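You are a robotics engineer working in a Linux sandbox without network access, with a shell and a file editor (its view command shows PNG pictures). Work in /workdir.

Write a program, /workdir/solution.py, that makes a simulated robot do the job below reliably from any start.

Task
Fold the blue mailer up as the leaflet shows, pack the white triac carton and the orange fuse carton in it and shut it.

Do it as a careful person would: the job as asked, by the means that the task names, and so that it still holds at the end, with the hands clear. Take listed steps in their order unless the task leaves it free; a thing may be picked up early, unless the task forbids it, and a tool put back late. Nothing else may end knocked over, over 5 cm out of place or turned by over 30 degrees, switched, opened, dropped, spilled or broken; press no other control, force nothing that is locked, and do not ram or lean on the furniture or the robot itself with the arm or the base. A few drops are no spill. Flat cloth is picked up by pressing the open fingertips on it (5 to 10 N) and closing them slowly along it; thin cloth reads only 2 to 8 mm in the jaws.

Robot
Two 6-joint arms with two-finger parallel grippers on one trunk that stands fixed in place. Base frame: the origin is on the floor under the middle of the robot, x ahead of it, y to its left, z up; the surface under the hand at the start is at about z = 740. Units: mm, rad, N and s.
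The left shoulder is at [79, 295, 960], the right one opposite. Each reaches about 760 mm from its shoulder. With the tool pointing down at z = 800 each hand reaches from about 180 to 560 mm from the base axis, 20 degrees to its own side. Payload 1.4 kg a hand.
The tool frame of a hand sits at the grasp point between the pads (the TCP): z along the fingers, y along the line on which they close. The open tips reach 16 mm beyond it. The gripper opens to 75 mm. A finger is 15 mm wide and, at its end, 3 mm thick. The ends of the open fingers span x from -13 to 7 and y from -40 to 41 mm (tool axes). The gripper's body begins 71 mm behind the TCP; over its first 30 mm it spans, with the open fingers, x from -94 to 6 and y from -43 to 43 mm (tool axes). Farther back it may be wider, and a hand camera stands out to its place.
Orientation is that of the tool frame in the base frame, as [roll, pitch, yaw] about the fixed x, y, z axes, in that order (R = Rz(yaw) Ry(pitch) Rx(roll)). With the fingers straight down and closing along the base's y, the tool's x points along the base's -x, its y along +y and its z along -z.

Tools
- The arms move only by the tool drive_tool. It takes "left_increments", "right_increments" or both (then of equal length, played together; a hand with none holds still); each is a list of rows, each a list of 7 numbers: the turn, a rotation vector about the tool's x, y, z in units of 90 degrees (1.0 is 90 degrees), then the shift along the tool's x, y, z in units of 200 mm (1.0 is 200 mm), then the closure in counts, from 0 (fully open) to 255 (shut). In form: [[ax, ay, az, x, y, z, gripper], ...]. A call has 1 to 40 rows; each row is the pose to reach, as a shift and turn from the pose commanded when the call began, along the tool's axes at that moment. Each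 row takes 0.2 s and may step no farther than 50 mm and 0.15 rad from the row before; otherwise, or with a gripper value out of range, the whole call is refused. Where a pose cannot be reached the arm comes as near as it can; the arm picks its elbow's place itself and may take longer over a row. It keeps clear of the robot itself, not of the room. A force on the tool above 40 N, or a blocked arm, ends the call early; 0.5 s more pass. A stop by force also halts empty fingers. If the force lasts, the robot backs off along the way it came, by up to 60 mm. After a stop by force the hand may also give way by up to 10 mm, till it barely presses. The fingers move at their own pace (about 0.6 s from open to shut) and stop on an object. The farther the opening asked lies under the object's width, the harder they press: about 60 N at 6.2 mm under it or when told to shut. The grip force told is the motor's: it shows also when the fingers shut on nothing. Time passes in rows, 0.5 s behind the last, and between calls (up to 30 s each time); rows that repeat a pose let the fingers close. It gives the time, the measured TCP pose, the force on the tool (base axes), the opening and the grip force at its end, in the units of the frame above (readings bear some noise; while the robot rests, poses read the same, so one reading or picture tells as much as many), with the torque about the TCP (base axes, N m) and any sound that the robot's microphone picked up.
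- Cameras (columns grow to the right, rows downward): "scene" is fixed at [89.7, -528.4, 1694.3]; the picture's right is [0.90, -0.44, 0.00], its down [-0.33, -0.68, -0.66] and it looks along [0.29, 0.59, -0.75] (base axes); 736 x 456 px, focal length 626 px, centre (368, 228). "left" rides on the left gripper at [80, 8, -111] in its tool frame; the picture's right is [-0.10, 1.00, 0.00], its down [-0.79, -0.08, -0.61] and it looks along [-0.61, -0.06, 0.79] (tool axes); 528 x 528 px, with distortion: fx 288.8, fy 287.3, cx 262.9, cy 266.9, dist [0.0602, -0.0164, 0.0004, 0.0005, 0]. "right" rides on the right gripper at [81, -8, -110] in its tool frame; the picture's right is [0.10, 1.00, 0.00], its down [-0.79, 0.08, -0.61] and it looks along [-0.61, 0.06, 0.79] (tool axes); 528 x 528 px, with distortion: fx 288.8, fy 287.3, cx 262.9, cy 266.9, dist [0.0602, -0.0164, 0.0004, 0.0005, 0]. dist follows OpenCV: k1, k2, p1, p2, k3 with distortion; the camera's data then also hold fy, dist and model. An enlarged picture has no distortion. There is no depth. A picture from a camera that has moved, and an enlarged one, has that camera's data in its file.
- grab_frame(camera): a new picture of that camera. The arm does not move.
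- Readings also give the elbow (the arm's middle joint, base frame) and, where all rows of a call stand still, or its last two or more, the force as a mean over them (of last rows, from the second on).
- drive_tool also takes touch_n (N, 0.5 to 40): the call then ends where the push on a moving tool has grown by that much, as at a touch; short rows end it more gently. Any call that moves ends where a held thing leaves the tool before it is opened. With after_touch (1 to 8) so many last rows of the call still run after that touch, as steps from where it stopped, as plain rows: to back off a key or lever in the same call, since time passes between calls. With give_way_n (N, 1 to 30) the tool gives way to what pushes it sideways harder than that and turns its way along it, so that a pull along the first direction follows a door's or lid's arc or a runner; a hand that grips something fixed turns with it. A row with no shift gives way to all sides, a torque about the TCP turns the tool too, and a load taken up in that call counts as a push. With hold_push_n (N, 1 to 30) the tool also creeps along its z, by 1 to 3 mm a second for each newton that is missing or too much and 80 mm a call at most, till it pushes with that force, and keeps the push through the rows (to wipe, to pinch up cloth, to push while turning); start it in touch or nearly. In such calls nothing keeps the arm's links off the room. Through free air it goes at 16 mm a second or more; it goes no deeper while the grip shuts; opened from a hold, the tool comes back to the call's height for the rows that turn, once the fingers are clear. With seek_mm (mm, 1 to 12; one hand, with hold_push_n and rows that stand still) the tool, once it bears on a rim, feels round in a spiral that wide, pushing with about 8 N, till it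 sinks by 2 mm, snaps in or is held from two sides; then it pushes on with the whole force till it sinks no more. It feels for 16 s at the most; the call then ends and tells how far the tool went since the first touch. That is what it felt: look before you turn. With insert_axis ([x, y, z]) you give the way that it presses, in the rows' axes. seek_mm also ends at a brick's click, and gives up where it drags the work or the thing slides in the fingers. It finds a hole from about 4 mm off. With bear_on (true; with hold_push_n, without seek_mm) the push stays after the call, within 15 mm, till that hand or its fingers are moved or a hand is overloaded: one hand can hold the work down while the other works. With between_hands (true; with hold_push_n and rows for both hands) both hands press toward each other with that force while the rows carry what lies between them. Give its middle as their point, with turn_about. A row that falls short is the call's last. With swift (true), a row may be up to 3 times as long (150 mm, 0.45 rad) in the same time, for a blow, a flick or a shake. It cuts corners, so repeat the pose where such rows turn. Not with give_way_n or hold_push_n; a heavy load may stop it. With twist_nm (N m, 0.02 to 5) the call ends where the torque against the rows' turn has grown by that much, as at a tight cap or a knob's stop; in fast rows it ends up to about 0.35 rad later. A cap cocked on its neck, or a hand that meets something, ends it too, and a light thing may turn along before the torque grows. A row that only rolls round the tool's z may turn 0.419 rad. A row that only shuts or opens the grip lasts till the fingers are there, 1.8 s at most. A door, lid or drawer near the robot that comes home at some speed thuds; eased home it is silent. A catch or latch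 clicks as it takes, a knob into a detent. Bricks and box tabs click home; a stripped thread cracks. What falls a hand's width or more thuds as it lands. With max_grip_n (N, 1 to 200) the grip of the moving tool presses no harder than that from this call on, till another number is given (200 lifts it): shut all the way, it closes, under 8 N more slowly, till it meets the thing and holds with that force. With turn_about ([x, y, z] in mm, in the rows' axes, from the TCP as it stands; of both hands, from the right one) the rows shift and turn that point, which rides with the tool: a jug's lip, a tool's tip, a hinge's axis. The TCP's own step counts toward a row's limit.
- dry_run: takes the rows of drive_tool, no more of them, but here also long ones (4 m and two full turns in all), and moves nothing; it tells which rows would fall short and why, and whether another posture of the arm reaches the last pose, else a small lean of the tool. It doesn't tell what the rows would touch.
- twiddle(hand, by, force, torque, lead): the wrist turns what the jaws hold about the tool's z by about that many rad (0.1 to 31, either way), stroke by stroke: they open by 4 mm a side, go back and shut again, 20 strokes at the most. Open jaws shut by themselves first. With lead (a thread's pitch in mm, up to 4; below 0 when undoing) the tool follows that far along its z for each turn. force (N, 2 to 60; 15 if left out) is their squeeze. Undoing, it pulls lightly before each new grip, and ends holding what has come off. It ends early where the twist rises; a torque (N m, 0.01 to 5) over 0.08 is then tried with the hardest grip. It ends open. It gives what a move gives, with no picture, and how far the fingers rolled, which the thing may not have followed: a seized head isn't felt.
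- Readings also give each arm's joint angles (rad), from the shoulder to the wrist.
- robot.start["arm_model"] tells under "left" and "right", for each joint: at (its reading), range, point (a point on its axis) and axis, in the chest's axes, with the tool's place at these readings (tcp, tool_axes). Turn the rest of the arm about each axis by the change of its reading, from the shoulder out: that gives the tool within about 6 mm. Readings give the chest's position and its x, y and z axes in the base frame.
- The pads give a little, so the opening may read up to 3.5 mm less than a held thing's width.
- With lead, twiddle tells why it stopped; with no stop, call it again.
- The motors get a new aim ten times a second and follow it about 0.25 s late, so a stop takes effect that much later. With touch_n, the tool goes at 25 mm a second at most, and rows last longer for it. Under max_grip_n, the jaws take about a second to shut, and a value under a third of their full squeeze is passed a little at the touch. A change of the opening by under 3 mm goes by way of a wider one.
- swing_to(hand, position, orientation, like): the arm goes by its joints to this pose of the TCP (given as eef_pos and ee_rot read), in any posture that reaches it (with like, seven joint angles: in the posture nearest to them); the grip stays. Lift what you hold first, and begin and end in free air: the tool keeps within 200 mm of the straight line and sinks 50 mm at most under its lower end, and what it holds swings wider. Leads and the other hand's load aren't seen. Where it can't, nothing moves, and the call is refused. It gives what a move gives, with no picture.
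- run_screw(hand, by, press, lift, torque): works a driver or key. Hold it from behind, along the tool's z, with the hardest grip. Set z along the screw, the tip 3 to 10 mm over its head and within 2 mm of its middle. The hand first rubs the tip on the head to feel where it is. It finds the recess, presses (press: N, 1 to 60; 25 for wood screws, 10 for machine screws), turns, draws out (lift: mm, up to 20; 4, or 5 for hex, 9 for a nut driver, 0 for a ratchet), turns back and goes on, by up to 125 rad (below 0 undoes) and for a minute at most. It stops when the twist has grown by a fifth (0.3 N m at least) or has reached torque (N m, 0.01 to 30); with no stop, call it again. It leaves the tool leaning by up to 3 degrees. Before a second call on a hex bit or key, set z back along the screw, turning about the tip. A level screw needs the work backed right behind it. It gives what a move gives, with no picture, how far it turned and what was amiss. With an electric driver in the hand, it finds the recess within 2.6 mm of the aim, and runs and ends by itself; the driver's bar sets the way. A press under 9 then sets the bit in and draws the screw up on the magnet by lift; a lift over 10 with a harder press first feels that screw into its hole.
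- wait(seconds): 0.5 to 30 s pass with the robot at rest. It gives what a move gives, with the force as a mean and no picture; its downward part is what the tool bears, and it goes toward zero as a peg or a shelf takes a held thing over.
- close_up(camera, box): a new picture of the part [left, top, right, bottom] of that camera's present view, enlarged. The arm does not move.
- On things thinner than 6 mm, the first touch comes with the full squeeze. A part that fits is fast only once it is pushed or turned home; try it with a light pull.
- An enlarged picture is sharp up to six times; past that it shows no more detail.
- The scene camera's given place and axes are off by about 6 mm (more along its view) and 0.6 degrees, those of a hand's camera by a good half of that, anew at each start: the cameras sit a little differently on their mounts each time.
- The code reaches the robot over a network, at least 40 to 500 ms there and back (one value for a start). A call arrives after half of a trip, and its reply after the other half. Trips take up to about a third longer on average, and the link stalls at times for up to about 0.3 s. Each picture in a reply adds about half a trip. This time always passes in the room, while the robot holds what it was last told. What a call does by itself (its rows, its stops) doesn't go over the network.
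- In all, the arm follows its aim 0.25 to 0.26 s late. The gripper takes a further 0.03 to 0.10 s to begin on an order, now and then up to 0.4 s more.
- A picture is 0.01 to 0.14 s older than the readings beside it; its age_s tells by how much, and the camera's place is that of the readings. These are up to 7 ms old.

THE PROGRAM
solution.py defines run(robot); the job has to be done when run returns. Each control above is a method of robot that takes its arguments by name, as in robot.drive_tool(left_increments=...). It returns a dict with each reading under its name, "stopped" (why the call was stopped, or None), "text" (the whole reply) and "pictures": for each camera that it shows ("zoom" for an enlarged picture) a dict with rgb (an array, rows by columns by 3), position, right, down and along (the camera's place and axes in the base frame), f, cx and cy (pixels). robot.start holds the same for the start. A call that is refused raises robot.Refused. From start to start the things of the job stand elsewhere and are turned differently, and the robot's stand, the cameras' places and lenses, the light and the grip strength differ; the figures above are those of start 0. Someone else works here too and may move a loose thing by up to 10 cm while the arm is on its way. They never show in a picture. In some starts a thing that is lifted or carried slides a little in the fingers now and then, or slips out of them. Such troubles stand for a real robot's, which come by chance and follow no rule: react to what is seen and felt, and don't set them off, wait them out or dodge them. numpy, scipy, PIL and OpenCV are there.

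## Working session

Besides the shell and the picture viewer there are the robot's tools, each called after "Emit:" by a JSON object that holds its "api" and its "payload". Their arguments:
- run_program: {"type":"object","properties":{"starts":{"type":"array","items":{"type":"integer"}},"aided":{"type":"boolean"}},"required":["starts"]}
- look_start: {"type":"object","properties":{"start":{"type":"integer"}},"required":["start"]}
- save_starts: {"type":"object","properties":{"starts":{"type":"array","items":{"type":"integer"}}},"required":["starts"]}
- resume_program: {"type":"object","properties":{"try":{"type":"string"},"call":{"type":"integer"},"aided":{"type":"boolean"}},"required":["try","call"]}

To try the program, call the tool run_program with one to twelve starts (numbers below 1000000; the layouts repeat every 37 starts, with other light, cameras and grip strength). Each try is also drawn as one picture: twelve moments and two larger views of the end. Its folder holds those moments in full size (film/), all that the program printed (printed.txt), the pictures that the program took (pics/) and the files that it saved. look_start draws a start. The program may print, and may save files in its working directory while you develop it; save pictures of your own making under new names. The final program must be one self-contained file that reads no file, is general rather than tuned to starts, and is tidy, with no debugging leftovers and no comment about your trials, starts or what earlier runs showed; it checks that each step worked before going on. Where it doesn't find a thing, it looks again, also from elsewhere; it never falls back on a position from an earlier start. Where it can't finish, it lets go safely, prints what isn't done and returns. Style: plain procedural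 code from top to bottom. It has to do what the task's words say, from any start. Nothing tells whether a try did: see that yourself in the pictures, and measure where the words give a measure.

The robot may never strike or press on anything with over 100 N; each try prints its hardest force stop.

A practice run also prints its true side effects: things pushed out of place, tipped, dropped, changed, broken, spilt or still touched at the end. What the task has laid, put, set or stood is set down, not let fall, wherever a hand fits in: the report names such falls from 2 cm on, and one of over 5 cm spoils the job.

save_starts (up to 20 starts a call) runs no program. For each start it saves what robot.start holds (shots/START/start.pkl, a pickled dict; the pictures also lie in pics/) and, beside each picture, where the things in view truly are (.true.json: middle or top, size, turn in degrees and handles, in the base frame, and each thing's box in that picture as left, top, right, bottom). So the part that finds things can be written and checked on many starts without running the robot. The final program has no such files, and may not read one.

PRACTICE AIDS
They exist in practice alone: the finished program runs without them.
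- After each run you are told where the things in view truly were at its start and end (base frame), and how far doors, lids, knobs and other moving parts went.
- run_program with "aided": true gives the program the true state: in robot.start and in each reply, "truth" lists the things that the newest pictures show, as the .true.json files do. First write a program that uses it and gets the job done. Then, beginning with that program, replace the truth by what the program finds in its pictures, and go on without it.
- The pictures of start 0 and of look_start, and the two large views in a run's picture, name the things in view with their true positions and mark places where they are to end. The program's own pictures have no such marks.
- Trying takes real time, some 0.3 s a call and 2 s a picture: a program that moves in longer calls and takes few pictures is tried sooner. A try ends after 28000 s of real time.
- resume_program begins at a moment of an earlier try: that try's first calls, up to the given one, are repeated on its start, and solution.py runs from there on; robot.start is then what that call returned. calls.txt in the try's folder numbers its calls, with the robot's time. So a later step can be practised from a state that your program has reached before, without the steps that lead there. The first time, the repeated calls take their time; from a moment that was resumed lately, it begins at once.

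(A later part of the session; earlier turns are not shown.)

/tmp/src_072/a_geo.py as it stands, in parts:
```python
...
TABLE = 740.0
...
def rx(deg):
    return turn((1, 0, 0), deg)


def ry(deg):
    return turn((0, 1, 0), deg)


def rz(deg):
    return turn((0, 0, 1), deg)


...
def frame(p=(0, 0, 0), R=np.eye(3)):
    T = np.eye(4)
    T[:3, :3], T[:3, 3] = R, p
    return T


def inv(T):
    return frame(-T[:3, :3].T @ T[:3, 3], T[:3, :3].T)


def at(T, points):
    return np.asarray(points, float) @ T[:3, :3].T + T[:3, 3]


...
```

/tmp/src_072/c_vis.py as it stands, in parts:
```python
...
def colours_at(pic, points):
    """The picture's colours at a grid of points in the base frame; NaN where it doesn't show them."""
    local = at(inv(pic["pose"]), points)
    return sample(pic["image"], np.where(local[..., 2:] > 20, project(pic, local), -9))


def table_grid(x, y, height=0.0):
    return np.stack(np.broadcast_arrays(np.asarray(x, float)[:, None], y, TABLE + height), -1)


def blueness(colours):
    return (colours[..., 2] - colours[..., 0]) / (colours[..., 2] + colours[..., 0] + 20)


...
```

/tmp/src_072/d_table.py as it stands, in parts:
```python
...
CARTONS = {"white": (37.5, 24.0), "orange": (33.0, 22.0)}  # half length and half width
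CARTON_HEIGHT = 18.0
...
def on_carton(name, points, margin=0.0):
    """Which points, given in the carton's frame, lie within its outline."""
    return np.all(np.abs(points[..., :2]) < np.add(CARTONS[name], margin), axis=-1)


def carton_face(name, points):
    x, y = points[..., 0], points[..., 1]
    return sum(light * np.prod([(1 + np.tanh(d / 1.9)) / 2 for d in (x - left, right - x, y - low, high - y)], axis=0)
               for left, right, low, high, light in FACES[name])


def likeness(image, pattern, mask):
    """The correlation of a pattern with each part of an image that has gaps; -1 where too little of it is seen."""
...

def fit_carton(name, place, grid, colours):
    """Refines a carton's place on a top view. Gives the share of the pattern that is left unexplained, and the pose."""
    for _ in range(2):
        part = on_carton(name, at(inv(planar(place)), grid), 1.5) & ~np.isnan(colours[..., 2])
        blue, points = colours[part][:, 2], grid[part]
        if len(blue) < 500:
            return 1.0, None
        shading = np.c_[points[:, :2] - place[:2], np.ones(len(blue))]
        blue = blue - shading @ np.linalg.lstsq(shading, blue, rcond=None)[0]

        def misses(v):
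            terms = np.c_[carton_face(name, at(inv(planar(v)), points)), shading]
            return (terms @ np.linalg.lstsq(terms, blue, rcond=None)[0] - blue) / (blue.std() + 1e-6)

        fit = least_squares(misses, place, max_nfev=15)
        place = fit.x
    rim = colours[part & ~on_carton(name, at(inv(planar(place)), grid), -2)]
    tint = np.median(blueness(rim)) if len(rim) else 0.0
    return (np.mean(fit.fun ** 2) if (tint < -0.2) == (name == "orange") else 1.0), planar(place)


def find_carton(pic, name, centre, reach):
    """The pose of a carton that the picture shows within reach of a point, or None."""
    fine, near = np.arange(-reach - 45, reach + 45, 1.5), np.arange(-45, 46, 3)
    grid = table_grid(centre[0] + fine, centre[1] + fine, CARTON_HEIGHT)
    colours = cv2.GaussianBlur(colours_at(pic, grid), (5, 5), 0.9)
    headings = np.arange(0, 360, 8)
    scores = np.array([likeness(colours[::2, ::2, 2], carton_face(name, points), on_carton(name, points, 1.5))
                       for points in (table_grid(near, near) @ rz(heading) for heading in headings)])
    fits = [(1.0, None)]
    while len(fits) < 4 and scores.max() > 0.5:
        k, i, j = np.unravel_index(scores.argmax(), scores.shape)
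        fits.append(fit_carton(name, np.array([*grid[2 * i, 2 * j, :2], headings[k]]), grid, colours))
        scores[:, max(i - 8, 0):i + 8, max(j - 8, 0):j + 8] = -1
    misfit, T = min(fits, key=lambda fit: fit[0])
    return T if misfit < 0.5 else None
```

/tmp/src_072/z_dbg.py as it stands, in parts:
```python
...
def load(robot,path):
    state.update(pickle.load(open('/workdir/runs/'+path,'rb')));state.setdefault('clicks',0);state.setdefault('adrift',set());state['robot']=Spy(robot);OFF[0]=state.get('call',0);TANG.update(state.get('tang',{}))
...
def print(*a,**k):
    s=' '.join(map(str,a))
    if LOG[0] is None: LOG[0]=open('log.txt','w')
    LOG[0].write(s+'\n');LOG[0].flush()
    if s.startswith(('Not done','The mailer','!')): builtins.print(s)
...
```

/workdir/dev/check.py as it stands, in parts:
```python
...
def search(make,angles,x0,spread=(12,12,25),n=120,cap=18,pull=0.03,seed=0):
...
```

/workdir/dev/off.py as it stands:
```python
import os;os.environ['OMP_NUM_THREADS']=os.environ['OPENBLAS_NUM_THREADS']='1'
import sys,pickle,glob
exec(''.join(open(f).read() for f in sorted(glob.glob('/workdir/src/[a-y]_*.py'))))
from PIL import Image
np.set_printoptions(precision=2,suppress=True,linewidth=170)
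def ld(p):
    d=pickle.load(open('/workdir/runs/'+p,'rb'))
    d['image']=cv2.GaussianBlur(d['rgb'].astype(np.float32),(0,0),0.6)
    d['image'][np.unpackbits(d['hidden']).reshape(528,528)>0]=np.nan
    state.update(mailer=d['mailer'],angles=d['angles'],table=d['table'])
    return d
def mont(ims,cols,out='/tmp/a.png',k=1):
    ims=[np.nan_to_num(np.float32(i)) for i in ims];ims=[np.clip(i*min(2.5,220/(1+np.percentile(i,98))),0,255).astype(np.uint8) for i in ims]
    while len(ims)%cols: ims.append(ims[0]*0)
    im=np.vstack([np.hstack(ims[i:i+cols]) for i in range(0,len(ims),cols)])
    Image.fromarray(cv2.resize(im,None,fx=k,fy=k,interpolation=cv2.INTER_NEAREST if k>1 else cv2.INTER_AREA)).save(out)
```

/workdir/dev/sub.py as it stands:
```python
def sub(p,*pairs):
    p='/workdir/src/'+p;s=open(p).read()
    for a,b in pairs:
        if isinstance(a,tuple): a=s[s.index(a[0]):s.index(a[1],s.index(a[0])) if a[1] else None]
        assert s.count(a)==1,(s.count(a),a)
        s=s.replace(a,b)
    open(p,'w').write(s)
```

```bash
cd /workdir && cat src/g_fold.py
```

```text
# ------------------------------------------------------------------------------------------------ finger work
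def slanted(inward, edge, roll, tilt, yaw=0):
    """Fingers down with their straight edge facing `edge`; then the hand rolls that way and tilts away from `inward`."""
    x = np.multiply(edge, cos(yaw)) - np.multiply(inward, sin(yaw))
    return turn(np.cross(-UP, inward), tilt) @ axes(-UP, x) @ ry(-roll)


def fingertip(R, side, gap, x=TIP[0]):
    """The tool point at the tip of the finger that lies on the given side."""
    return np.array([x, np.sign(R[:, 1] @ side) * gap / 2, TIP[2]])


def along_panel(F, toward, side, slant):
    """Fingers on either face of a panel, pointing `toward` but coming in from `side` (axes of the flat blank)."""
    a, b = F[:3, :2] @ toward, F[:3, :2] @ side
    return axes(a * cos(slant) - b * sin(slant), b * cos(slant) + a * sin(slant))


def against(name, angles, spot, lean, edge, force=0, clear=0):
    """The pose and force with which the shut fingers, their tips at a spot of the blank, bear on a panel's outside."""
    F = panel_frames(angles)[name]
    T = tool(at(F, (*spot, 0)), lean, edge)
    points = at(inv(state["mailer"] @ F) @ T, np.vstack(fingers(0)))
    depth = points[panel_at(points) == PANEL_NUMBER[name], 2].max()
    return shifted(T, -F[:3, 2] * (depth + clear)), force * F[:3, 2]


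def crease(angle):
    """The moment (N m) with which a long crease resists being folded for the first time."""
    return np.interp(angle, [0, 24, 32, 55, 180], [0, 0.51, 0.51, 0.146, 0.11])


def pinching(hand):
    return abs(read_gap(hand) - 2.2) < 1.3


def pause(seconds):
    state["reply"] = state["robot"].wait(seconds=seconds)


def press_down(hand, T, force, *way_in):
    go(hand, *way_in, gap=0)
    while not go(hand, (T, (0, 0, -2)), (T, (0, 0, -force)), speed=40) and force > 10:
        force -= 5


def draw_back(hand, *shifts):
    T = state["aim"][hand]
    go(hand, above(T, 2), *(shifted(T, shift) for shift in shifts))


def withdraw(hand):
    """Opens the fingers after a miss and draws them back."""
    go(hand, state["aim"][hand], gap=40, dwell=3)
    go(hand, backed_off(state["aim"][hand], 50))
    return False


def scoop(hand, spot, inward, edge, push):
    """Works one fingertip under the rim of a flat panel: one corner of the tip lifts the rim by friction, and a roll
    of the hand dips the other corner under it. Tells whether the finger stayed on the rim."""
    inward = np.array(inward, float)

    def stop(ahead, height, roll, tilt, force=(0, 0), yaw=8):
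        R = slanted(inward, edge, roll, tilt, yaw)
        return (pose((*spot, height) + ahead * inward, R, fingertip(R, -inward, 60, -4)),
                force[0] * inward + force[1] * UP)

    travel(hand, stop(-20, 60, 27, 15)[0], dwell=0, gap=60)
    for more in (0, 0, 0.5, 1, 1):
        pushing = push + more
        go(hand, stop(-14, 8, -2, 5))
        go(hand, stop(-12, 0, -2, 5, (0, -2)), stop(-5, 0, -2, 5, (1.5, -2)), stop(0, 0, -2, 5, (pushing, -2)), speed=20)
        go(hand, stop(0, 0.5, -2, 5, (pushing, 0)), stop(0, 8, -2, 5, (pushing, 0.5)), speed=12)
        go(hand, stop(0, 8, 30, 13, (pushing, 0.5)), speed=25)
        T = in_mailer(hand)
        if (at(T, fingertip(T[:3, :3], -inward, 60, -4)) - (*spot, 0)) @ inward < 2.8 * pushing:
            go(hand, stop(1, 8, 30, 35, (pushing, 0.5), 0), stop(8, 20, 27, 35, (2, 1), 0), speed=40)
            return True
        go(hand, stop(-20, 25, 15, 10))
    return False


# ------------------------------------------------------------------------------------------------ front and back wall
def hold_blank():
    """Pins the back wall's panel with the left hand. Tells whether the blank still lies where it was laid."""
    T = tool((10, 92, CARD + 1), (-38, 4), -80)
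    travel("left", above(T, 70), dwell=0, gap=0)
    press_down("left", T, 25, above(T, 12))
    pic = view_box("right", 170, -130, 260)
    fit = fit_blank(pic, inv(pic["pose"]) @ state["mailer"])
    if fit and lies_at(planar(planar_values(pic["pose"] @ fit[0]))):
        return True
    draw_back("left", (0, 0, 60))
    rest("left")
    return False


def fold_front():
    """Lifts floor and front wall about the back crease, pinches the wall and folds it up as the floor comes down.
    Then creases it well beyond upright, so that it stays. Leaves the left hand holding the floor."""
    inward, edge, x = (0, 1, 0), (1, 0, 0), 62

    def wall(floor, front):
        return about((0, 56.5, CARD / 2), (1, 0, 0), -floor) @ panel_frames({"front": front})["front"]

    def lifting(floor):
        tilt, depth = np.interp(floor, [35, 55], [35, 28]), np.interp(floor, [42, 56], [17, 28])
        R = slanted(inward, edge, np.interp(floor, [36, 56], [27, 48]), tilt)
        tip = at(wall(floor, 4), (x, -117.6, 0)) + depth * np.array([0, sin(tilt), -cos(tilt)])
        return (pose(tip, R, fingertip(R, (0, -1, 0), 60, -4)),
                np.array([0, sin(floor), cos(floor)]) * crease(floor) / 0.174 + (0, 0.5, 0))

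    def folding(floor, front, down=None):
        down = crease(front) / 0.113 / cos(floor) + 0.5 if down is None else down
        return pose(at(wall(floor, front), (x, -89.6, CARD / 2)), slanted(inward, edge, 48, 90 - floor - front)), -down * UP

    if not scoop("right", (x, -117.6), inward, edge, 5):
        return False
    go("right", *map(lifting, (12, 18, 24, 30, 36, 42, 48, 56)), speed=70)
    go("right", folding(62, 8, 0), speed=40, dwell=4, gap=0)
    if not pinching("right"):
        return withdraw("right")
    go("right", *(folding(70 - a, a) for a in (14, 22, 30, 38, 46)), speed=70)
    draw_back("left", (0, 0, 30))
    go("left", tool((-75, 50, 70), (-35, 5), -85))
    go("right", *(folding(70 - a, a) for a in (54, 62, 70)), folding(0, 80, 2), speed=70)
    T = tool((-66, 30, CARD + 1), (-40, 6), -85)
    press_down("left", T, 25, above(T, 30), above(T, 12))
    peak = aim = 147
    go("right", *(folding(0, a, 0.5) for a in (100, 115, 130)), folding(0, peak, 3), speed=70)
    for down in (5, 7):
        across = in_mailer("right")[:3, 1]
        aim += peak - np.degrees(np.arctan2(abs(across[1]), -abs(across[2])))
        go("right", folding(0, aim, down), speed=40, dwell=5)
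    pause(25)
    go("right", *(folding(0, a, 0.5) for a in (130, 115, 100, 90)), speed=70)
    grip("right", 40)
    T = backed_off(state["aim"]["right"], 50)
    go("right", T, above(T, 40))
    T = tool((-66, 30, CARD + 1), (-40, -20), -84)
    go("left", (state["aim"]["left"], (0, 0, -12)), (T, (0, 0, -12)), (T, (0, 0, -25)), speed=80)
    look("right", {"front": 87, "back": 25, "left front ear": -8, "right front ear": -4})
    if state["angles"]["front"] < 55:
        raise RuntimeError("the front wall does not stay up")
    state["angles"].update(front=86, back=24)
    return True


def fold_back():
    """Raises back wall and lid by the lid's wing, then pinches the wing and creases the wall well beyond upright."""
    def raising(back, lid, gap=50, force=1.3, drop=0):
        F = panel_frames({"back": back, "lid": lid})["lid"]
        dip, slant = np.interp(back, [25, 70], [28, 0]), np.interp(back, [25, 70], [-5, 32])
        z = F[:3, :3] @ (-cos(slant) * cos(dip), -sin(slant) * cos(dip), -sin(dip))
        return pose(at(F, (134.2, 184, -drop)), axes(z, np.cross(F[:3, 2], z)), (-8, -gap / 2, -12)), force * F[:3, 2]

    start = np.clip(state["angles"]["back"], 16, 72)
    T = raising(start, 0, drop=8)[0]
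    travel("right", tool((190, 60, 110), (45, -10), 10), dwell=0, gap=50)
    go("right", shifted(T, (45, 0, 12)))
    go("right", T, speed=80)
    go("right", *(raising(a, 7) for a in np.linspace(start + 5, 72, 6)), speed=70)
    go("right", raising(72, 8, 3), speed=40, dwell=4, gap=0)
    if not pinching("right"):
        withdraw("right")
        look("right", {"back": 40})
        return False
    hold = inv(state["mailer"] @ panel_frames({"back": 72, "lid": 8})["lid"]) @ state["aim"]["right"]

    def creasing(back, lid=None, down=None):
        angles = {"back": back, "right wing": np.interp(back, [105, 140], [0, -13]),
                  "lid": np.interp(back, [90, 120, 140, 150], [8, 4, -2, -8]) if lid is None else lid}
        down = np.interp(back, [75, 110, 140, 150], [2.5, 3, 4.5, 7]) if down is None else down
        return state["mailer"] @ panel_frames(angles)["right wing"] @ hold, -down * UP

    def pressing(back, force=0, clear=0):
        return against("back", {"back": back}, (-20, 107), (-20, 22), -85, 0, clear)[0], -force * np.array([0, sin(25), cos(25)])

    go("right", creasing(72), speed=70)
    T, aside = state["aim"]["left"], tool((-200, 0, 120), (-30, 0), -75)
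    go("left", above(T, 3), backed_off(above(T, 10), 90), aside)
    go("right", *map(creasing, (84, 92, 100, 110, 120, 130, 140, 150)), speed=90)
    go("left", pressing(138, clear=45), pressing(138, clear=12))
    go("left", pressing(138, 3), pressing(145, 12), speed=40)
    pause(25)
    go("left", pressing(138), pressing(138, clear=45), aside, speed=120)
    go("right", *(creasing(a, 0, 2) for a in (138, 130, 120, 110, 100, 94)), creasing(91, 0, 0), speed=90)
    grip("right", 40)
    go("right", backed_off(state["aim"]["right"], 60))
    look("right", {"back": 87})
    return state["angles"]["back"] > 82


# ------------------------------------------------------------------------------------------------ ears and side walls
def hold_floor(hand):
    s = OUT[hand]
    T = tool((62 * s, 22, CARD + 1), (40 * s, -18), 84 * s)
    travel(hand, shifted(T, (90 * s, -28, 90)), dwell=0, gap=0)
    press_down(hand, T, 25, shifted(T, (35 * s, -14, 45)), backed_off(T, 12))


def leave_floor(hand):
    draw_back(hand, (35 * OUT[hand], -14, 45), (100 * OUT[hand], -28, 90))


def fold_ear(hand, wall):
    """Pushes an ear round from outside, well beyond square."""
    s, name, back = OUT[hand], "%s %s ear" % (hand, wall), wall == "back"

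    def stop(angle, force=0, clear=0):
        def by(*ends):
            return np.interp(angle, [100, 142], ends)

        return against(name, {wall: 88, name: angle}, (130 * s, 78.5 if back else -78.5),
                       (s * by(38, 44), -(by(22, 36) if back else by(21, 19))), -s * by(62, 65 if back else 52), force, clear)

    T = stop(-18, clear=10)[0]
    travel(hand, shifted(T, (50 * s, 0, 25)), dwell=0, gap=0)
    go(hand, T)
    go(hand, *(stop(a, np.interp(a, [-5, 15, 30, 50, 70], [1, 2.5, 3, 2, 1.5]))
               for a in (-5, 15, 30, 50, 70, 90, 110, 125, 138, 148)), speed=80, dwell=15)
    go(hand, *map(stop, (125, 110, 95, 80)), stop(80, clear=12), speed=120)
    go(hand, shifted(state["aim"][hand], (35 * s, 0, 45)))


def square_walls():
    """Nudges front and back wall upright, which sets their ears flat on the floor."""
    def front(angle, force=0, clear=0):
        return against("front", {"front": angle}, (70, -103), (38, -22), -62, force, clear)

    def back(angle, force=0, clear=0):
        return against("right wing", {"back": angle}, (118, 180), (50, 8), 0, force, clear)

    T = front(76, clear=8)[0]
    go("right", shifted(T, (20, 0, 40)), T)
    go("right", front(97, 0.7), speed=60, dwell=3)
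    go("right", front(86, clear=12), shifted(T, (70, 0, 40)))
    T = back(76, clear=10)[0]
    go("right", tool((180, 20, 120), (50, 0)), shifted(T, (50, 0, 10)), T)
    go("right", back(96, 0.3), speed=70, dwell=3)
    go("right", back(85, clear=10), shifted(T, (60, 0, 10)), tool((200, 0, 110), (30, -10)))


def fold_ears(hand):
    for wall in ("back", "front"):
        if state["angles"]["%s %s ear" % (hand, wall)] < 65:
            fold_ear(hand, wall)
    if hand == "right":
        square_walls()
    state["angles"].update({hand + " front ear": 85, hand + " back ear": 85})
    pic = look(hand)
    ears = {"%s %s ear" % (hand, wall): ear_angle(pic, hand, wall) for wall in ("back", "front")}
    state["angles"].update(ears)
    return min(ears.values()) >= 65


def astride(hand, tilt=0, roll=33):
    """The orientation with a finger on either side of the hand's side wall."""
    return slanted((-OUT[hand], 0, 0), (0, -1, 0), roll, tilt)


def fold_side(hand):
    """Raises a side wall, rolls its top and inner wall over the ears, and wipes the tabs down into their slots.
    Ends astride the finished wall."""
    s = OUT[hand]
    outward = np.array([s, 0, 0])

    def inner_wall(outer, top, inner):
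        return panel_frames({hand + " outer": outer, hand + " top": top, hand + " inner": inner})[hand + " inner"]

    def raising(outer, bend, tilt, force, gap):
        F, R, dip = inner_wall(outer, bend, bend), astride(hand, tilt, 30), max(outer + 2 * bend, 90 - tilt)
        tip = at(F, (220.2 * s, 0, 0)) - 17 * (cos(dip) * outward + sin(dip) * UP)
        return pose(tip, R, fingertip(R, outward, gap)), force * F[:3, 2], gap

    def inner_finger(x, z, gap, tilt, force=(0, 0)):
        R = astride(hand, tilt)
        return pose((x * s, 0, z), R, fingertip(R, -outward, gap)), force[0] * outward + force[1] * UP, gap

    def rolling(outer, top, inner, tilt, force, gap=66):
        F = inner_wall(outer, top, inner)
        x, _, z = at(F, (206.2 * s, 0, -1.8))
        return inner_finger(x * s, z, gap, tilt, (force * F[0, 2] * s, force * F[2, 2]))

    if not scoop(hand, (220.2 * s, 0), -outward, (0, -1, 0), 3.5):
        return False
    go(hand, raising(12, 5, 35, 1.5, 60), raising(22, 9, 35, 2.5, 60), raising(32, 9, 35, 2.5, 50),
       raising(45, 5, 32, 1.2, 40), raising(60, 4, 22, 1, 30), raising(75, 4, 12, 1, 30), raising(88, 4, 8, 1.5, 30), speed=70)
    go(hand, inner_finger(100, 105, 24, 15), inner_finger(125, 92, 24, 25), inner_finger(150, 72, 24, 35))
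    T = backed_off(state["aim"][hand], 45)
    go(hand, T, shifted(T, 50 * outward), inner_finger(200, 72, 30, 35))
    go(hand, rolling(45, 2, 2, 45, 0.5, 30), rolling(60, 4, 4, 40, 1, 40), rolling(75, 4, 4, 32, 1, 55),
       rolling(88, 4, 4, 25, 1.5), speed=90)
    go(hand, rolling(90, 12, 10, 15, 3), rolling(90, 24, 18, 15, 5.5), speed=50)
    go(hand, rolling(90, 36, 18, 10, 5), rolling(90, 50, 10, 5, 3), rolling(90, 64, 8, 0, 2.5),
       rolling(90, 80, 8, -4, 2.5), speed=50)
    for x, z, gap, tilt, force in ((43, 52, 62, -3, (1, -4)), (46, 40, 54, 0, (0, -3)), (58, 30, 40, 0, (0, -1.5)),
                                   (70, 26, 28, 0, (0, -1)), (80, 26, 16, 0, (0, -1))):
        go(hand, inner_finger(x, z, gap, tilt, force), speed=40)
    return lock_side(hand)


def on_side(hand, roll=22, force=0):
    return pose((90 * OUT[hand], -14, 34), astride(hand, 0, roll), (-3, 0, 8)), -force * UP


def lock_side(hand):
    """Squeezes a side wall shut and works the fingers down it, till both tabs have clicked into their slots."""
    wanted, stop = state["clicks"] + 2, partial(on_side, hand)
    for squeeze in (7, 7, 5, 12, 7, 5, 18):
        go(hand, stop(), speed=50)
        grip(hand, 0, 5, max_grip_n=30)
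        for _ in range(3):
            grip(hand, 13, 2)
            grip(hand, 0, 7, max_grip_n=squeeze)
            if state["reply"][hand + "_finger_force"] < squeeze + 8:
                break
        for stops in ([stop(22, 12)], [stop(22, 18)], [stop(13, 22), stop(27, 22), stop(18, 25)]):
            if state["clicks"] < wanted:
                go(hand, *stops, speed=50)
        go(hand, above(stop()[0], -8), speed=60)
        grip(hand, 15, 2, max_grip_n=200)
        if state["clicks"] >= wanted:
            return True
    return False


def hold_side(hand):
    go(hand, on_side(hand), speed=60)
    grip(hand, 0, 4)
    go(hand, on_side(hand, force=20), speed=60)


def leave_side(hand):
    T = state["aim"][hand]
    go(hand, T, speed=60)
    grip(hand, 26, 3)
    T = shifted(T, (0, -10, TABLE + 95 - T[2, 3]))
    go(hand, T, shifted(T, (100 * OUT[hand], 0, 15)))


def fold_box():
    persist("the flat mailer does not stay in its place", lambda: lay_out() and hold_blank())
    save("laid")
    fold_walls()


def fold_walls():
    persist("the front wall could not be lifted", fold_front)
    save("front")
    persist("the back wall does not stay up", fold_back)
    save("walls")
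    hold_floor("left")
    for hand in ("right", "left"):
        persist("the %s ears do not stay folded" % hand, fold_ears, hand)
        save("ears" + hand)
        if not fold_side(hand):
            raise RuntimeError("the %s side wall is not locked" % hand)
        state["angles"].update({hand + " outer": 90, hand + " top": 85, hand + " inner": 95})
        if hand == "right":
            hold_side("right")
            leave_floor("left")
            look("left")
            save("side")
    for hand in HANDS:
        leave_side(hand)
    for hand in HANDS:
        look(hand, {hand + " outer": 90})
        if state["angles"][hand + " outer"] < 75:
            raise RuntimeError("the %s side wall does not stay up" % hand)
```

```bash
cd /workdir && python3 - <<'E'
exec(open('dev/sub.py').read())
sub('d_table.py',(('def fit_carton','def find_carton'),'''def carton_pose(v):
    """The pose of a carton from its x, y and heading, then its height and two tilts if it has come to lie on something."""
    x, y, heading, height, pitch, roll = (*v, 0, 0, 0)[:6]
    return frame((x, y, TABLE + height), rz(heading) @ ry(pitch) @ rx(roll))


def fit_carton(name, place, grid, colours, eye):
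    """Refines a carton's place on a top view from `eye`. Gives the share of the pattern that is left unexplained,
    and the place."""
    def on_top(v, points):
        points, source = at(inv(carton_pose(v)), points), at(inv(carton_pose(v)), eye)
        return source + (points - source) * (CARTON_HEIGHT - source[2]) / (points[..., 2:] - source[2])

    for _ in range(len(place) - 1):
        part = on_carton(name, on_top(place, grid), 1.5) & ~np.isnan(colours[..., 2])
        blue, points = colours[part][:, 2], grid[part]
        if len(blue) < 500:
            return 1.0, place
        shading = np.c_[points[:, :2] - place[:2], np.ones(len(blue))]
        blue = blue - shading @ np.linalg.lstsq(shading, blue, rcond=None)[0]

        def misses(v):
            terms = np.c_[carton_face(name, on_top(v, points)), shading]
            return (terms @ np.linalg.lstsq(terms, blue, rcond=None)[0] - blue) / (blue.std() + 1e-6)

        fit = least_squares(misses, place, max_nfev=15)
        place = fit.x
    rim = colours[part & ~on_carton(name, on_top(place, grid), -2)]
    tint = np.median(blueness(rim)) if len(rim) else 0.0
    return (np.mean(fit.fun ** 2) if (tint < -0.2) == (name == "orange") else 1.0), place


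'''))
E
cat > dev/t14.py <<'E'
exec(open('dev/off.py').read())
from multiprocessing import Pool
def one(p):
    pic=ld(p);out=[]
    for name in CARTONS:
        t=[t for t in pic['truth'] if t['name'].startswith(name) and 'carton' in t['name']]
        if not t: continue
        t=t[0];centre=t['centre'];reach=60
        if np.isnan(colours_at(pic,np.array([[centre]],float))).any() or centre[1]>40: continue
        fine, near = np.arange(-reach - 45, reach + 45, 1.5), np.arange(-45, 46, 3)
        grid = table_grid(centre[0] + fine, centre[1] + fine, CARTON_HEIGHT)
        colours = cv2.GaussianBlur(colours_at(pic, grid), (5, 5), 0.9)
        headings = np.arange(0, 360, 8)
        scores = np.array([likeness(colours[::2, ::2, 2], carton_face(name, points), on_carton(name, points, 1.5))
                       for points in (table_grid(near, near) @ rz(heading) for heading in headings)])
        k, i, j = np.unravel_index(scores.argmax(), scores.shape)
        m,v=fit_carton(name, np.array([*grid[2 * i, 2 * j, :2], headings[k]]), grid, colours,pic['pose'][:3,3])
        m2,w=fit_carton(name, np.r_[v,0,0,0], grid, colours,pic['pose'][:3,3])
        out.append('%s %s %s sc %.2f flat %.2f %s free %.2f %s true %s %s %s'%(p,pic['where'][:6],name,scores.max(),m,np.round(v).astype(int),m2,np.round(w).astype(int),centre,t['yaw'],t['tilt']))
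    return out
if __name__=='__main__':
    ps=[]
    for a in sys.argv[1:]:
        ps+=[p[14:] for p in sorted(glob.glob('/workdir/runs/'+a)) if pickle.load(open(p,'rb'))['where'][:5] in('surve','hover')]
    for o in Pool(8).map(one,ps):
        for l in o: print(l)
E
nproc; python3 dev/t14.py '072_start51/shot3[5-9]*' '072_start51/shot4*' '072_start45/shot2[89]*'
```

```text
2
072_start51/shot351.pkl survey orange sc 0.85 flat 0.13 [ 351 -256  188] free 0.13 [ 350 -256  188    3    0    1] true [360.0, -257.0, 749.0] -172.0 0
072_start51/shot353.pkl hover: white sc 0.84 flat 0.17 [ 498 -130  201] free 0.14 [ 501 -128  201   -3    3    0] true [507.0, -134.0, 749.0] -159.0 0
072_start51/shot374.pkl survey orange sc 0.85 flat 0.11 [ 351 -255  188] free 0.11 [ 350 -254  188    2    0   -1] true [360.0, -257.0, 749.0] -172.0 0
072_start51/shot380.pkl survey orange sc 0.85 flat 0.13 [ 351 -256  188] free 0.14 [ 349 -257  188    3    0    1] true [360.0, -257.0, 749.0] -172.0 0
072_start51/shot382.pkl hover: orange sc 0.86 flat 0.14 [ 354 -255  188] free 0.16 [ 354 -255  188    0    1    1] true [360.0, -257.0, 749.0] -172.0 0
072_start51/shot398.pkl survey orange sc 0.60 flat 0.61 [ 371 -153  176] free 0.13 [ 357 -155  181   12  -22   -1] true [369.0, -157.0, 761.0] -179.0 23
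072_start51/shot404.pkl survey orange sc 0.57 flat 0.62 [ 372 -149  167] free 0.19 [ 357 -156  181   13  -22    0] true [369.0, -157.0, 761.0] -179.0 23
072_start51/shot406.pkl survey orange sc 0.47 flat 1.00 [ 385 -234  267] free 1.00 [ 393 -280  264  134  -20   61] true [369.0, -157.0, 761.0] -179.0 23
072_start51/shot408.pkl survey orange sc 0.59 flat 0.63 [ 372 -153  176] free 0.13 [ 357 -156  181   12  -22    0] true [369.0, -157.0, 761.0] -179.0 23
072_start51/shot414.pkl survey orange sc 0.55 flat 0.64 [ 372 -148  163] free 0.19 [ 358 -155  181   11  -22   -1] true [369.0, -157.0, 761.0] -179.0 23
072_start45/shot285.pkl survey white sc 0.79 flat 0.16 [ 393 -251  265] free 0.13 [ 395 -249  265   -5    0   -1] true [394.0, -252.0, 749.0] -95.0 0
072_start45/shot285.pkl survey orange sc 0.84 flat 0.11 [ 290 -243   77] free 0.11 [ 289 -243   77    1   -1    2] true [291.0, -244.0, 749.0] 77.0 0
072_start45/shot287.pkl hover: white sc 0.73 flat 0.21 [ 462 -285  259] free 0.21 [ 462 -284  260   -1    0   -1] true [463.0, -287.0, 749.0] -101.0 0
072_start45/shot287.pkl hover: orange sc 0.78 flat 0.16 [ 290 -243   77] free 0.16 [ 291 -244   77    1    0    0] true [291.0, -244.0, 749.0] 77.0 0
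072_start45/shot290.pkl hover: white sc 0.42 flat 0.83 [ 424 -280   83] free 0.82 [ 428 -327   83   37   13  -10] true [463.0, -287.0, 749.0] -101.0 0
072_start45/shot290.pkl hover: orange sc 0.41 flat 1.00 [ 293 -178   81] free 1.00 [ 290 -172   87   -2   -2    9] true [291.0, -244.0, 749.0] 77.0 0
072_start45/shot298.pkl survey white sc 0.75 flat 0.20 [ 462 -287  259] free 0.14 [ 468 -289  259   -9    0    1] true [463.0, -287.0, 749.0] -101.0 0
072_start45/shot298.pkl survey orange sc 0.86 flat 0.10 [ 290 -243   77] free 0.10 [ 289 -243   77    1   -2    3] true [291.0, -244.0, 749.0] 77.0 0
```

```bash
cd /workdir && sed -i 's/Pool(8)/Pool(2)/' dev/t14.py && time python3 dev/t14.py '072_start[45][02459]/shot*' '067_start1[0-9]/shot*' > /tmp/t14.txt; wc -l /tmp/t14.txt; python3 - <<'E'
import re
L=[]
for l in open('/tmp/t14.txt'):
    m=re.search(r'sc (\S+) flat (\S+) \[(.*?)\] free (\S+) \[(.*?)\]',l)
    sc,f,g=float(m[1]),float(m[2]),float(m[4]);L.append((g/f,sc,f,g,l.strip()))
L.sort()
for x in L[:14]: print('%.2f'%x[0],x[4])
print()
for x in L:
    if 0.35<x[2]<0.6 and x[1]>0.45: print('%.2f'%x[0],x[4])
E
```

```text
352 /tmp/t14.txt
0.36 072_start52/shot368.pkl survey orange sc 0.47 flat 1.00 [ 699 -127    2] free 0.36 [ 841 -117   16 -114  -47  -43] true [700.0, -131.0, 749.0] -167.0 0
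0.47 072_start55/shot340.pkl survey orange sc 0.45 flat 1.00 [ 575 -244  186] free 0.47 [ 748 -204  185 -140   40   11] true [577.0, -228.0, 749.0] 8.0 0
0.52 072_start55/shot369.pkl survey orange sc 0.44 flat 1.00 [ 576 -244  187] free 0.52 [ 750 -203  186 -141   41   12] true [577.0, -228.0, 749.0] 8.0 0
0.58 067_start11/shot037.pkl survey white sc 0.79 flat 0.24 [ 530 -300  158] free 0.14 [ 544 -299  157  -14    1   -1] true [525.0, -308.0, 749.0] 157.0 0
0.61 067_start16/shot079.pkl survey orange sc 0.80 flat 0.23 [545 -64  30] free 0.14 [539 -68  30  11  -2   0] true [537.0, -52.0, 749.0] 33.0 0
0.62 072_start40/shot032.pkl survey white sc 0.68 flat 0.32 [ 311 -243  196] free 0.20 [ 313 -243  196   -8    0   -4] true [323.0, -235.0, 749.0] -163.0 0
0.64 072_start55/shot071.pkl survey white sc 0.86 flat 0.22 [ 466 -211  192] free 0.14 [ 469 -211  193   -8    1    0] true [463.0, -208.0, 749.0] -168.0 0
0.65 072_start52/shot032.pkl survey white sc 0.79 flat 0.20 [ 429 -232  238] free 0.13 [ 433 -232  238   -9    0   -1] true [431.0, -225.0, 749.0] -122.0 0
0.65 072_start52/shot051.pkl survey white sc 0.80 flat 0.20 [ 429 -231  238] free 0.13 [ 433 -231  238   -8    1   -1] true [431.0, -225.0, 749.0] -122.0 0
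0.65 072_start55/shot315.pkl survey white sc 0.79 flat 0.23 [ 459 -210  192] free 0.15 [ 461 -211  193   -8    1   -1] true [463.0, -208.0, 749.0] -168.0 0
0.65 072_start55/shot336.pkl survey white sc 0.81 flat 0.26 [ 427 -135  192] free 0.17 [ 429 -133  191  -10    2    0] true [432.0, -132.0, 749.0] -169.0 0
0.66 072_start40/shot040.pkl hover: white sc 0.63 flat 0.35 [ 311 -242  196] free 0.23 [ 313 -241  196   -7    1   -1] true [323.0, -235.0, 749.0] -163.0 0
0.67 072_start54/shot048.pkl survey white sc 0.75 flat 0.18 [ 569 -167  291] free 0.12 [ 574 -167  291   -8    0    1] true [571.0, -168.0, 749.0] -69.0 0
0.67 072_start45/shot336.pkl survey white sc 0.77 flat 0.18 [ 461 -286  259] free 0.12 [ 467 -286  259   -7   -1    0] true [463.0, -287.0, 749.0] -101.0 0

1.04 067_start16/shot102.pkl survey white sc 0.52 flat 0.54 [ 394 -194   10] free 0.56 [ 359 -218   16   60   16    6] true [413.0, -198.0, 749.0] -163.0 0
1.04 067_start16/shot121.pkl survey white sc 0.54 flat 0.53 [ 394 -195   10] free 0.55 [ 358 -219   16   61   16    6] true [413.0, -198.0, 749.0] -163.0 0
real	1m32.490s
user	2m50.224s
sys	0m1.255s
```

```bash
cd /workdir && awk '/SAVED earsright/{f=1} f' runs/072_start53/log.txt | cut -c1-190 | head -120
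```

```text
SAVED earsright call 265 t 576.8
scoop:1367 #266 r [213 -10  64] off [ 1 -1 -1] F [0 0 1] g60.0/0 
scoop:1370 #267 r [207  -9  12] off [2 1 1] F [ 0  0 -1] g60.0/0 
scoop:1371 #268 r [191 -10   2] off [-1  0 -1] F [-3  0 -3] g60.3/2 
scoop:1372 #269 r [191  -9  12] off [-1  1  1] F [-3  0  0] g60.3/2 Router=3
scoop:1373 #270 r [190  -8  13] off [-1  1  1] F [-3  0  1] g60.3/2 Rtop=2
scoop:1376 #271 r [191  -3  34] off [ 5  1 -2] F [-3 -1  2] g60.3/1 Rinner=4 Router=6 Rtop=4
fold_side:1586 #272 r [ 75   1 114] off [-3  1  1] F [-1 -1  0] g30.4/0 front=84 RbackE=88 RfrontE=88 Rinner=6 Router=84 Rtop=15
fold_side:1588 #273 r [160   1  65] off [0 1 0] F [-1  0  0] g23.5/0 RbackE=86 RfrontE=83 Rinner=1 Router=39 Rtop=8
fold_side:1590 #274 r [212   0  62] off [ 0  0 -2] F [0 0 0] g29.6/0 
fold_side:1591 #275 r [121  -1 100] off [-3 -1  0] F [ 0 -1  1] g66.1/0 RbackE=89 RfrontE=89 Rinner=4 Router=88 Rtop=12
fold_side:1593 #276 r [89 -3 91] off [-5 -3 -5] F [-2 -1 -1] g66.1/0 RbackE=93 RfrontE=95 Rinner=14 Router=91 Rtop=35
fold_side:1594 #277 r [77 -3 68] off [ 3 -3 -3] F [-1  1 -2] g66.1/0 RbackE=98 Rinner=29 Rtop=65
fold_side:1598 #278 r [82 -4 46] off [ 8 -4 -7] F [ 0  0 -3] g62.1/0 RbackE=96 RfrontE=90 Rinner=57
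fold_side:1598 #279 r [74 -7 31] off [ 1 -7 -9] F [1 0 0] g54.2/1 RbackE=89 Rinner=69 Router=88
fold_side:1598 #280 r [78 -4 26] off [ 0 -4 -4] F [0 0 0] g40.3/0 RbackE=91 Rinner=84 Rtop=60
fold_side:1598 #281 r [82 -3 25] off [-2 -3 -1] F [ 0  1 -1] g31.6/0 Rinner=96 Router=90 Rtop=56
   NOTE #282 ['stopped in row 2 (right hand): the held thing left the tool; the commanded pose is now the measured one']
fold_side:1598 #283 r [90 -2 25] off [ 2 -2 -1] F [ 0  0 -1] g16.8/5 blue[400, 137, 741, -86, 0] back=80 Rinner=114 Rtop=55
lock_side:1610 #284 r [88 -6 25] off [-2  9  0] F [ 1 -3  2] g16.2/1 
lock_side:1611 #285 r [91 -7 25] off [1 8 0] F [ 0 -2  1] g8.4/30 Rinner=122 Rtop=58
lock_side:1613 #286 r [89 -9 25] off [-1  7  0] F [ 0 -1  1] g11.9/2 Rtop=55
lock_side:1614 #287 r [91 -9 25] off [1 6 0] F [ 0 -1  0] g9.0/9 Rtop=59
lock_side:1619 #288 r [ 91 -13  21] off [ 1  2 -4] F [  0  -1 -10] g9.0/8 Rinner=119
lock_side:1619 #289 r [ 91 -15  18] off [ 1  0 -7] F [  1  -1 -15] g9.0/9 Rtop=61
lock_side:1619 #290 r [ 92 -21   0] off [  2  -5 -25] F [  3  -3 -15] g9.3/10 
lock_side:1620 #291 r [ 92 -13   7] off [  2   2 -10] F [ 1 -2  4] g9.0/9 back=82
lock_side:1621 #292 r [ 90 -15   7] off [  0   1 -10] F [ 1 -2  4] g15.1/0 Rinner=117 Rtop=57
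lock_side:1610 #293 r [ 91 -15  20] off [ 1  0 -4] F [0 0 1] g15.1/1 Rtop=54
lock_side:1611 #294 r [ 93 -15  20] off [ 3  0 -5] F [0 0 1] g8.4/35 Rinner=121 Rtop=58
lock_side:1613 #295 r [ 91 -15  23] off [ 1  0 -2] F [0 0 0] g13.3/1 Rinner=118 Rtop=56
lock_side:1614 #296 r [ 93 -15  23] off [ 3  0 -2] F [-1  0  0] g9.0/8 Rinner=120 Rtop=60
lock_side:1619 #297 r [ 93 -20  19] off [ 3 -5 -6] F [  0   0 -11] g9.0/8 
lock_side:1619 #298 r [ 93 -21  17] off [ 3 -6 -8] F [  1   0 -16] g9.0/10 
lock_side:1619 #299 r [ 94 -29  -2] off [  4 -13 -27] F [  3  -2 -15] g9.3/4 Rinner=116 Rtop=64
lock_side:1620 #300 r [ 94 -22   7] off [  4  -7 -10] F [1 0 3] g9.3/4 Rinner=118 Rtop=62
lock_side:1621 #301 r [ 91 -21   9] off [ 1 -6 -7] F [1 0 2] g15.4/0 Rtop=57
lock_side:1610 #302 r [ 91 -21  18] off [ 1 -6 -6] F [0 0 2] g15.4/1 Rtop=54
lock_side:1611 #303 r [ 94 -20  18] off [ 4 -5 -7] F [0 0 1] g8.4/36 Rinner=121 Rtop=58
lock_side:1613 #304 r [ 92 -20  20] off [ 2 -4 -5] F [0 0 1] g13.3/2 Rinner=118
lock_side:1614 #305 r [ 94 -20  20] off [ 4 -5 -5] F [-1  0  0] g8.4/35 Rinner=121
lock_side:1613 #306 r [ 92 -20  22] off [ 2 -5 -3] F [0 0 0] g13.3/2 Rinner=118
lock_side:1614 #307 r [ 94 -19  22] off [ 4 -4 -3] F [-1  0  0] g9.3/4 Rtop=60
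lock_side:1619 #308 r [ 94 -24  18] off [ 4 -9 -7] F [  0   0 -11] g9.3/4 
lock_side:1619 #309 r [ 95 -27  11] off [  5 -12 -14] F [  1   0 -14] g9.3/5 
lock_side:1619 #310 r [ 94 -33  -2] off [  4 -17 -27] F [  3  -2 -15] g9.3/4 Rtop=62
lock_side:1620 #311 r [ 94 -25   6] off [  4 -10 -11] F [0 1 2] g9.3/5 
lock_side:1621 #312 r [ 93 -23   7] off [  3  -8 -10] F [0 1 2] g14.8/0 Rtop=58
lock_side:1610 #313 r [ 93 -22  17] off [ 3 -7 -8] F [0 1 1] g14.8/1 Rtop=55
lock_side:1611 #314 r [ 95 -22  17] off [ 5 -7 -8] F [-1  1  1] g8.4/37 Rinner=121 Rtop=58
lock_side:1613 #315 r [ 93 -22  20] off [ 3 -6 -5] F [-1  1  0] g12.8/1 Rinner=119
lock_side:1614 #316 r [ 95 -21  20] off [ 5 -6 -5] F [-1  1  0] g8.7/22 Rinner=120
lock_side:1613 #317 r [ 93 -21  21] off [ 3 -5 -4] F [-1  1 -1] g13.0/2 Rinner=118
lock_side:1614 #318 r [ 95 -20  21] off [ 5 -5 -4] F [-1  1 -1] g8.7/20 Rinner=120
lock_side:1613 #319 r [ 93 -20  21] off [ 3 -5 -4] F [-1  1 -1] g13.0/1 Rinner=117
lock_side:1614 #320 r [ 95 -20  21] off [ 5 -5 -4] F [-1  1 -1] g8.7/20 Rinner=120
lock_side:1619 #321 r [ 95 -23  18] off [ 5 -8 -7] F [  0   1 -12] g8.7/20 
lock_side:1619 #322 r [ 95 -25  15] off [  5 -10 -10] F [  0   0 -17] g8.7/20 Rtop=60
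lock_side:1619 #323 r [ 95 -29  10] off [  5 -14 -15] F [  2  -1 -21] g8.7/21 Rinner=118
lock_side:1620 #324 r [ 94 -21  17] off [ 4 -6  1] F [-1  2 -1] g8.7/20 
lock_side:1621 #325 r [ 92 -20  17] off [ 2 -5  0] F [0 1 0] g14.8/1 Rinner=115 Rtop=58
lock_side:1610 #326 r [ 92 -20  20] off [ 2 -5 -5] F [1 0 2] g14.8/1 blue[400, 135, 741, -87, 0]
lock_side:1611 #327 r [ 94 -20  20] off [ 4 -4 -5] F [0 0 1] g8.4/37 Rinner=121
lock_side:1613 #328 r [ 93 -20  22] off [ 3 -4 -3] F [-1  1 -1] g13.3/2 Rinner=118
lock_side:1614 #329 r [ 95 -19  22] off [ 5 -4 -3] F [-1  0 -1] g8.7/32 Rinner=120 Rtop=60
lock_side:1613 #330 r [ 93 -19  23] off [ 3 -4 -2] F [-1  0 -1] g12.8/2 Rinner=117 Rtop=58
lock_side:1614 #331 r [ 95 -19  23] off [ 5 -4 -2] F [-1  0 -1] g9.0/6 Rinner=119 Rtop=60
lock_side:1619 #332 r [ 95 -23  19] off [ 5 -7 -6] F [  0   0 -11] g9.0/6 
lock_side:1619 #333 r [ 96 -25  15] off [  6  -9 -10] F [  0   0 -16] g9.3/7 
lock_side:1619 #334 r [ 95 -31  -2] off [  5 -15 -27] F [  3  -2 -15] g9.3/7 front=82 Rinner=115 Rtop=65
lock_side:1620 #335 r [ 95 -23   6] off [  5  -8 -11] F [1 0 3] g9.3/7 Rinner=118 Rtop=62
lock_side:1621 #336 r [ 92 -22   8] off [ 2 -7 -9] F [1 0 3] g15.4/1 Rtop=58
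lock_side:1610 #337 r [ 92 -21  19] off [ 2 -6 -6] F [0 1 1] g15.4/1 Rtop=55
lock_side:1611 #338 r [ 95 -22  20] off [ 5 -6 -5] F [-1  1  0] g8.7/26 Rinner=121 Rtop=59
lock_side:1613 #339 r [ 94 -21  21] off [ 4 -6 -4] F [-1  1  0] g13.0/1 Rinner=117
lock_side:1614 #340 r [ 95 -21  21] off [ 5 -5 -4] F [-1  1 -1] g9.0/7 Rinner=119
lock_side:1619 #341 r [ 96 -23  17] off [ 6 -8 -8] F [  0   0 -11] g9.0/6 Rtop=61
lock_side:1619 #342 r [ 95 -26  14] off [  5 -11 -11] F [  1   0 -15] g9.3/8 
lock_side:1619 #343 r [ 95 -31  -2] off [  5 -15 -27] F [  3  -2 -15] g9.3/8 Rinner=114 Rtop=66
lock_side:1620 #344 r [ 95 -24   6] off [  5  -9 -11] F [1 0 3] g9.3/8 Rinner=117 Rtop=63
lock_side:1621 #345 r [ 92 -22  10] off [ 2 -7 -7] F [1 0 3] g15.4/1 Rtop=58
lock_side:1610 #346 r [ 93 -22  17] off [ 3 -7 -8] F [0 0 2] g15.4/1 Rtop=56
lock_side:1611 #347 r [ 96 -22  17] off [ 6 -6 -8] F [0 0 2] g8.4/35 Rinner=121 Rtop=59
lock_side:1613 #348 r [ 94 -21  18] off [ 4 -6 -7] F [0 0 1] g12.8/1 Rinner=118
lock_side:1614 #349 r [ 96 -21  18] off [ 6 -6 -7] F [-1  0  1] g8.7/25 Rinner=120
lock_side:1619 #350 r [ 96 -25  14] off [  6 -10 -11] F [  0   0 -10] g8.7/25 
lock_side:1619 #351 r [ 95 -28  12] off [  5 -13 -13] F [  1   0 -15] g8.7/25 
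lock_side:1619 #352 r [ 95 -30   8] off [  5 -14 -17] F [  2  -1 -19] g8.7/25 Rinner=119 Rtop=61
lock_side:1620 #353 r [ 95 -22  15] off [ 5 -7 -2] F [0 2 0] g8.7/25 
lock_side:1621 #354 r [ 93 -20  15] off [ 3 -5 -2] F [0 1 0] g14.8/1 Rinner=115 Rtop=58
Not done: fold the mailer, pack the cartons, shut the lid (the right side wall is not locked).
let_go:1935 #355 l [-62  22   6] off [2 4 3] F [ 0  0 -2] g0.0/40 blue[402, 134, 742, -87, 0]
let_go:1936 #356 l [-63  29  10] off [ 2 11  6] F [ 0 -1 -2] g20.0/0 
let_go:1937 #357 l [-64  19 128] off [ 1  0 -2] F [0 0 1] g20.0/0 
let_go:1935 #358 r [ 94 -19  16] off [ 4 -3 -1] F [0 1 0] g14.8/1 
let_go:1936 #359 r [ 91 -18  16] off [ 1 -3 -1] F [0 1 0] g34.8/0 blue[402, 130, 741, -86, 0] RbackE=89 Rinner=104 Rtop=52
let_go:1937 #360 r [ 92 -17 126] off [ 2 -2 -4] F [0 0 1] g35.1/1 blue[378, 117, 816, -78, 34] Rinner=100 Router=88 Rtop=48
rest:688 #362 l [-290 -124  162] off [ 0  0 -2] F [0 0 1] g74.8/0 
rest:688 #364 r [ 549 -158  163] off [-1 -2 -1] F [0 0 1] g75.1/0 blue[338, 91, 798, -102, 73] LbackE=-8
```

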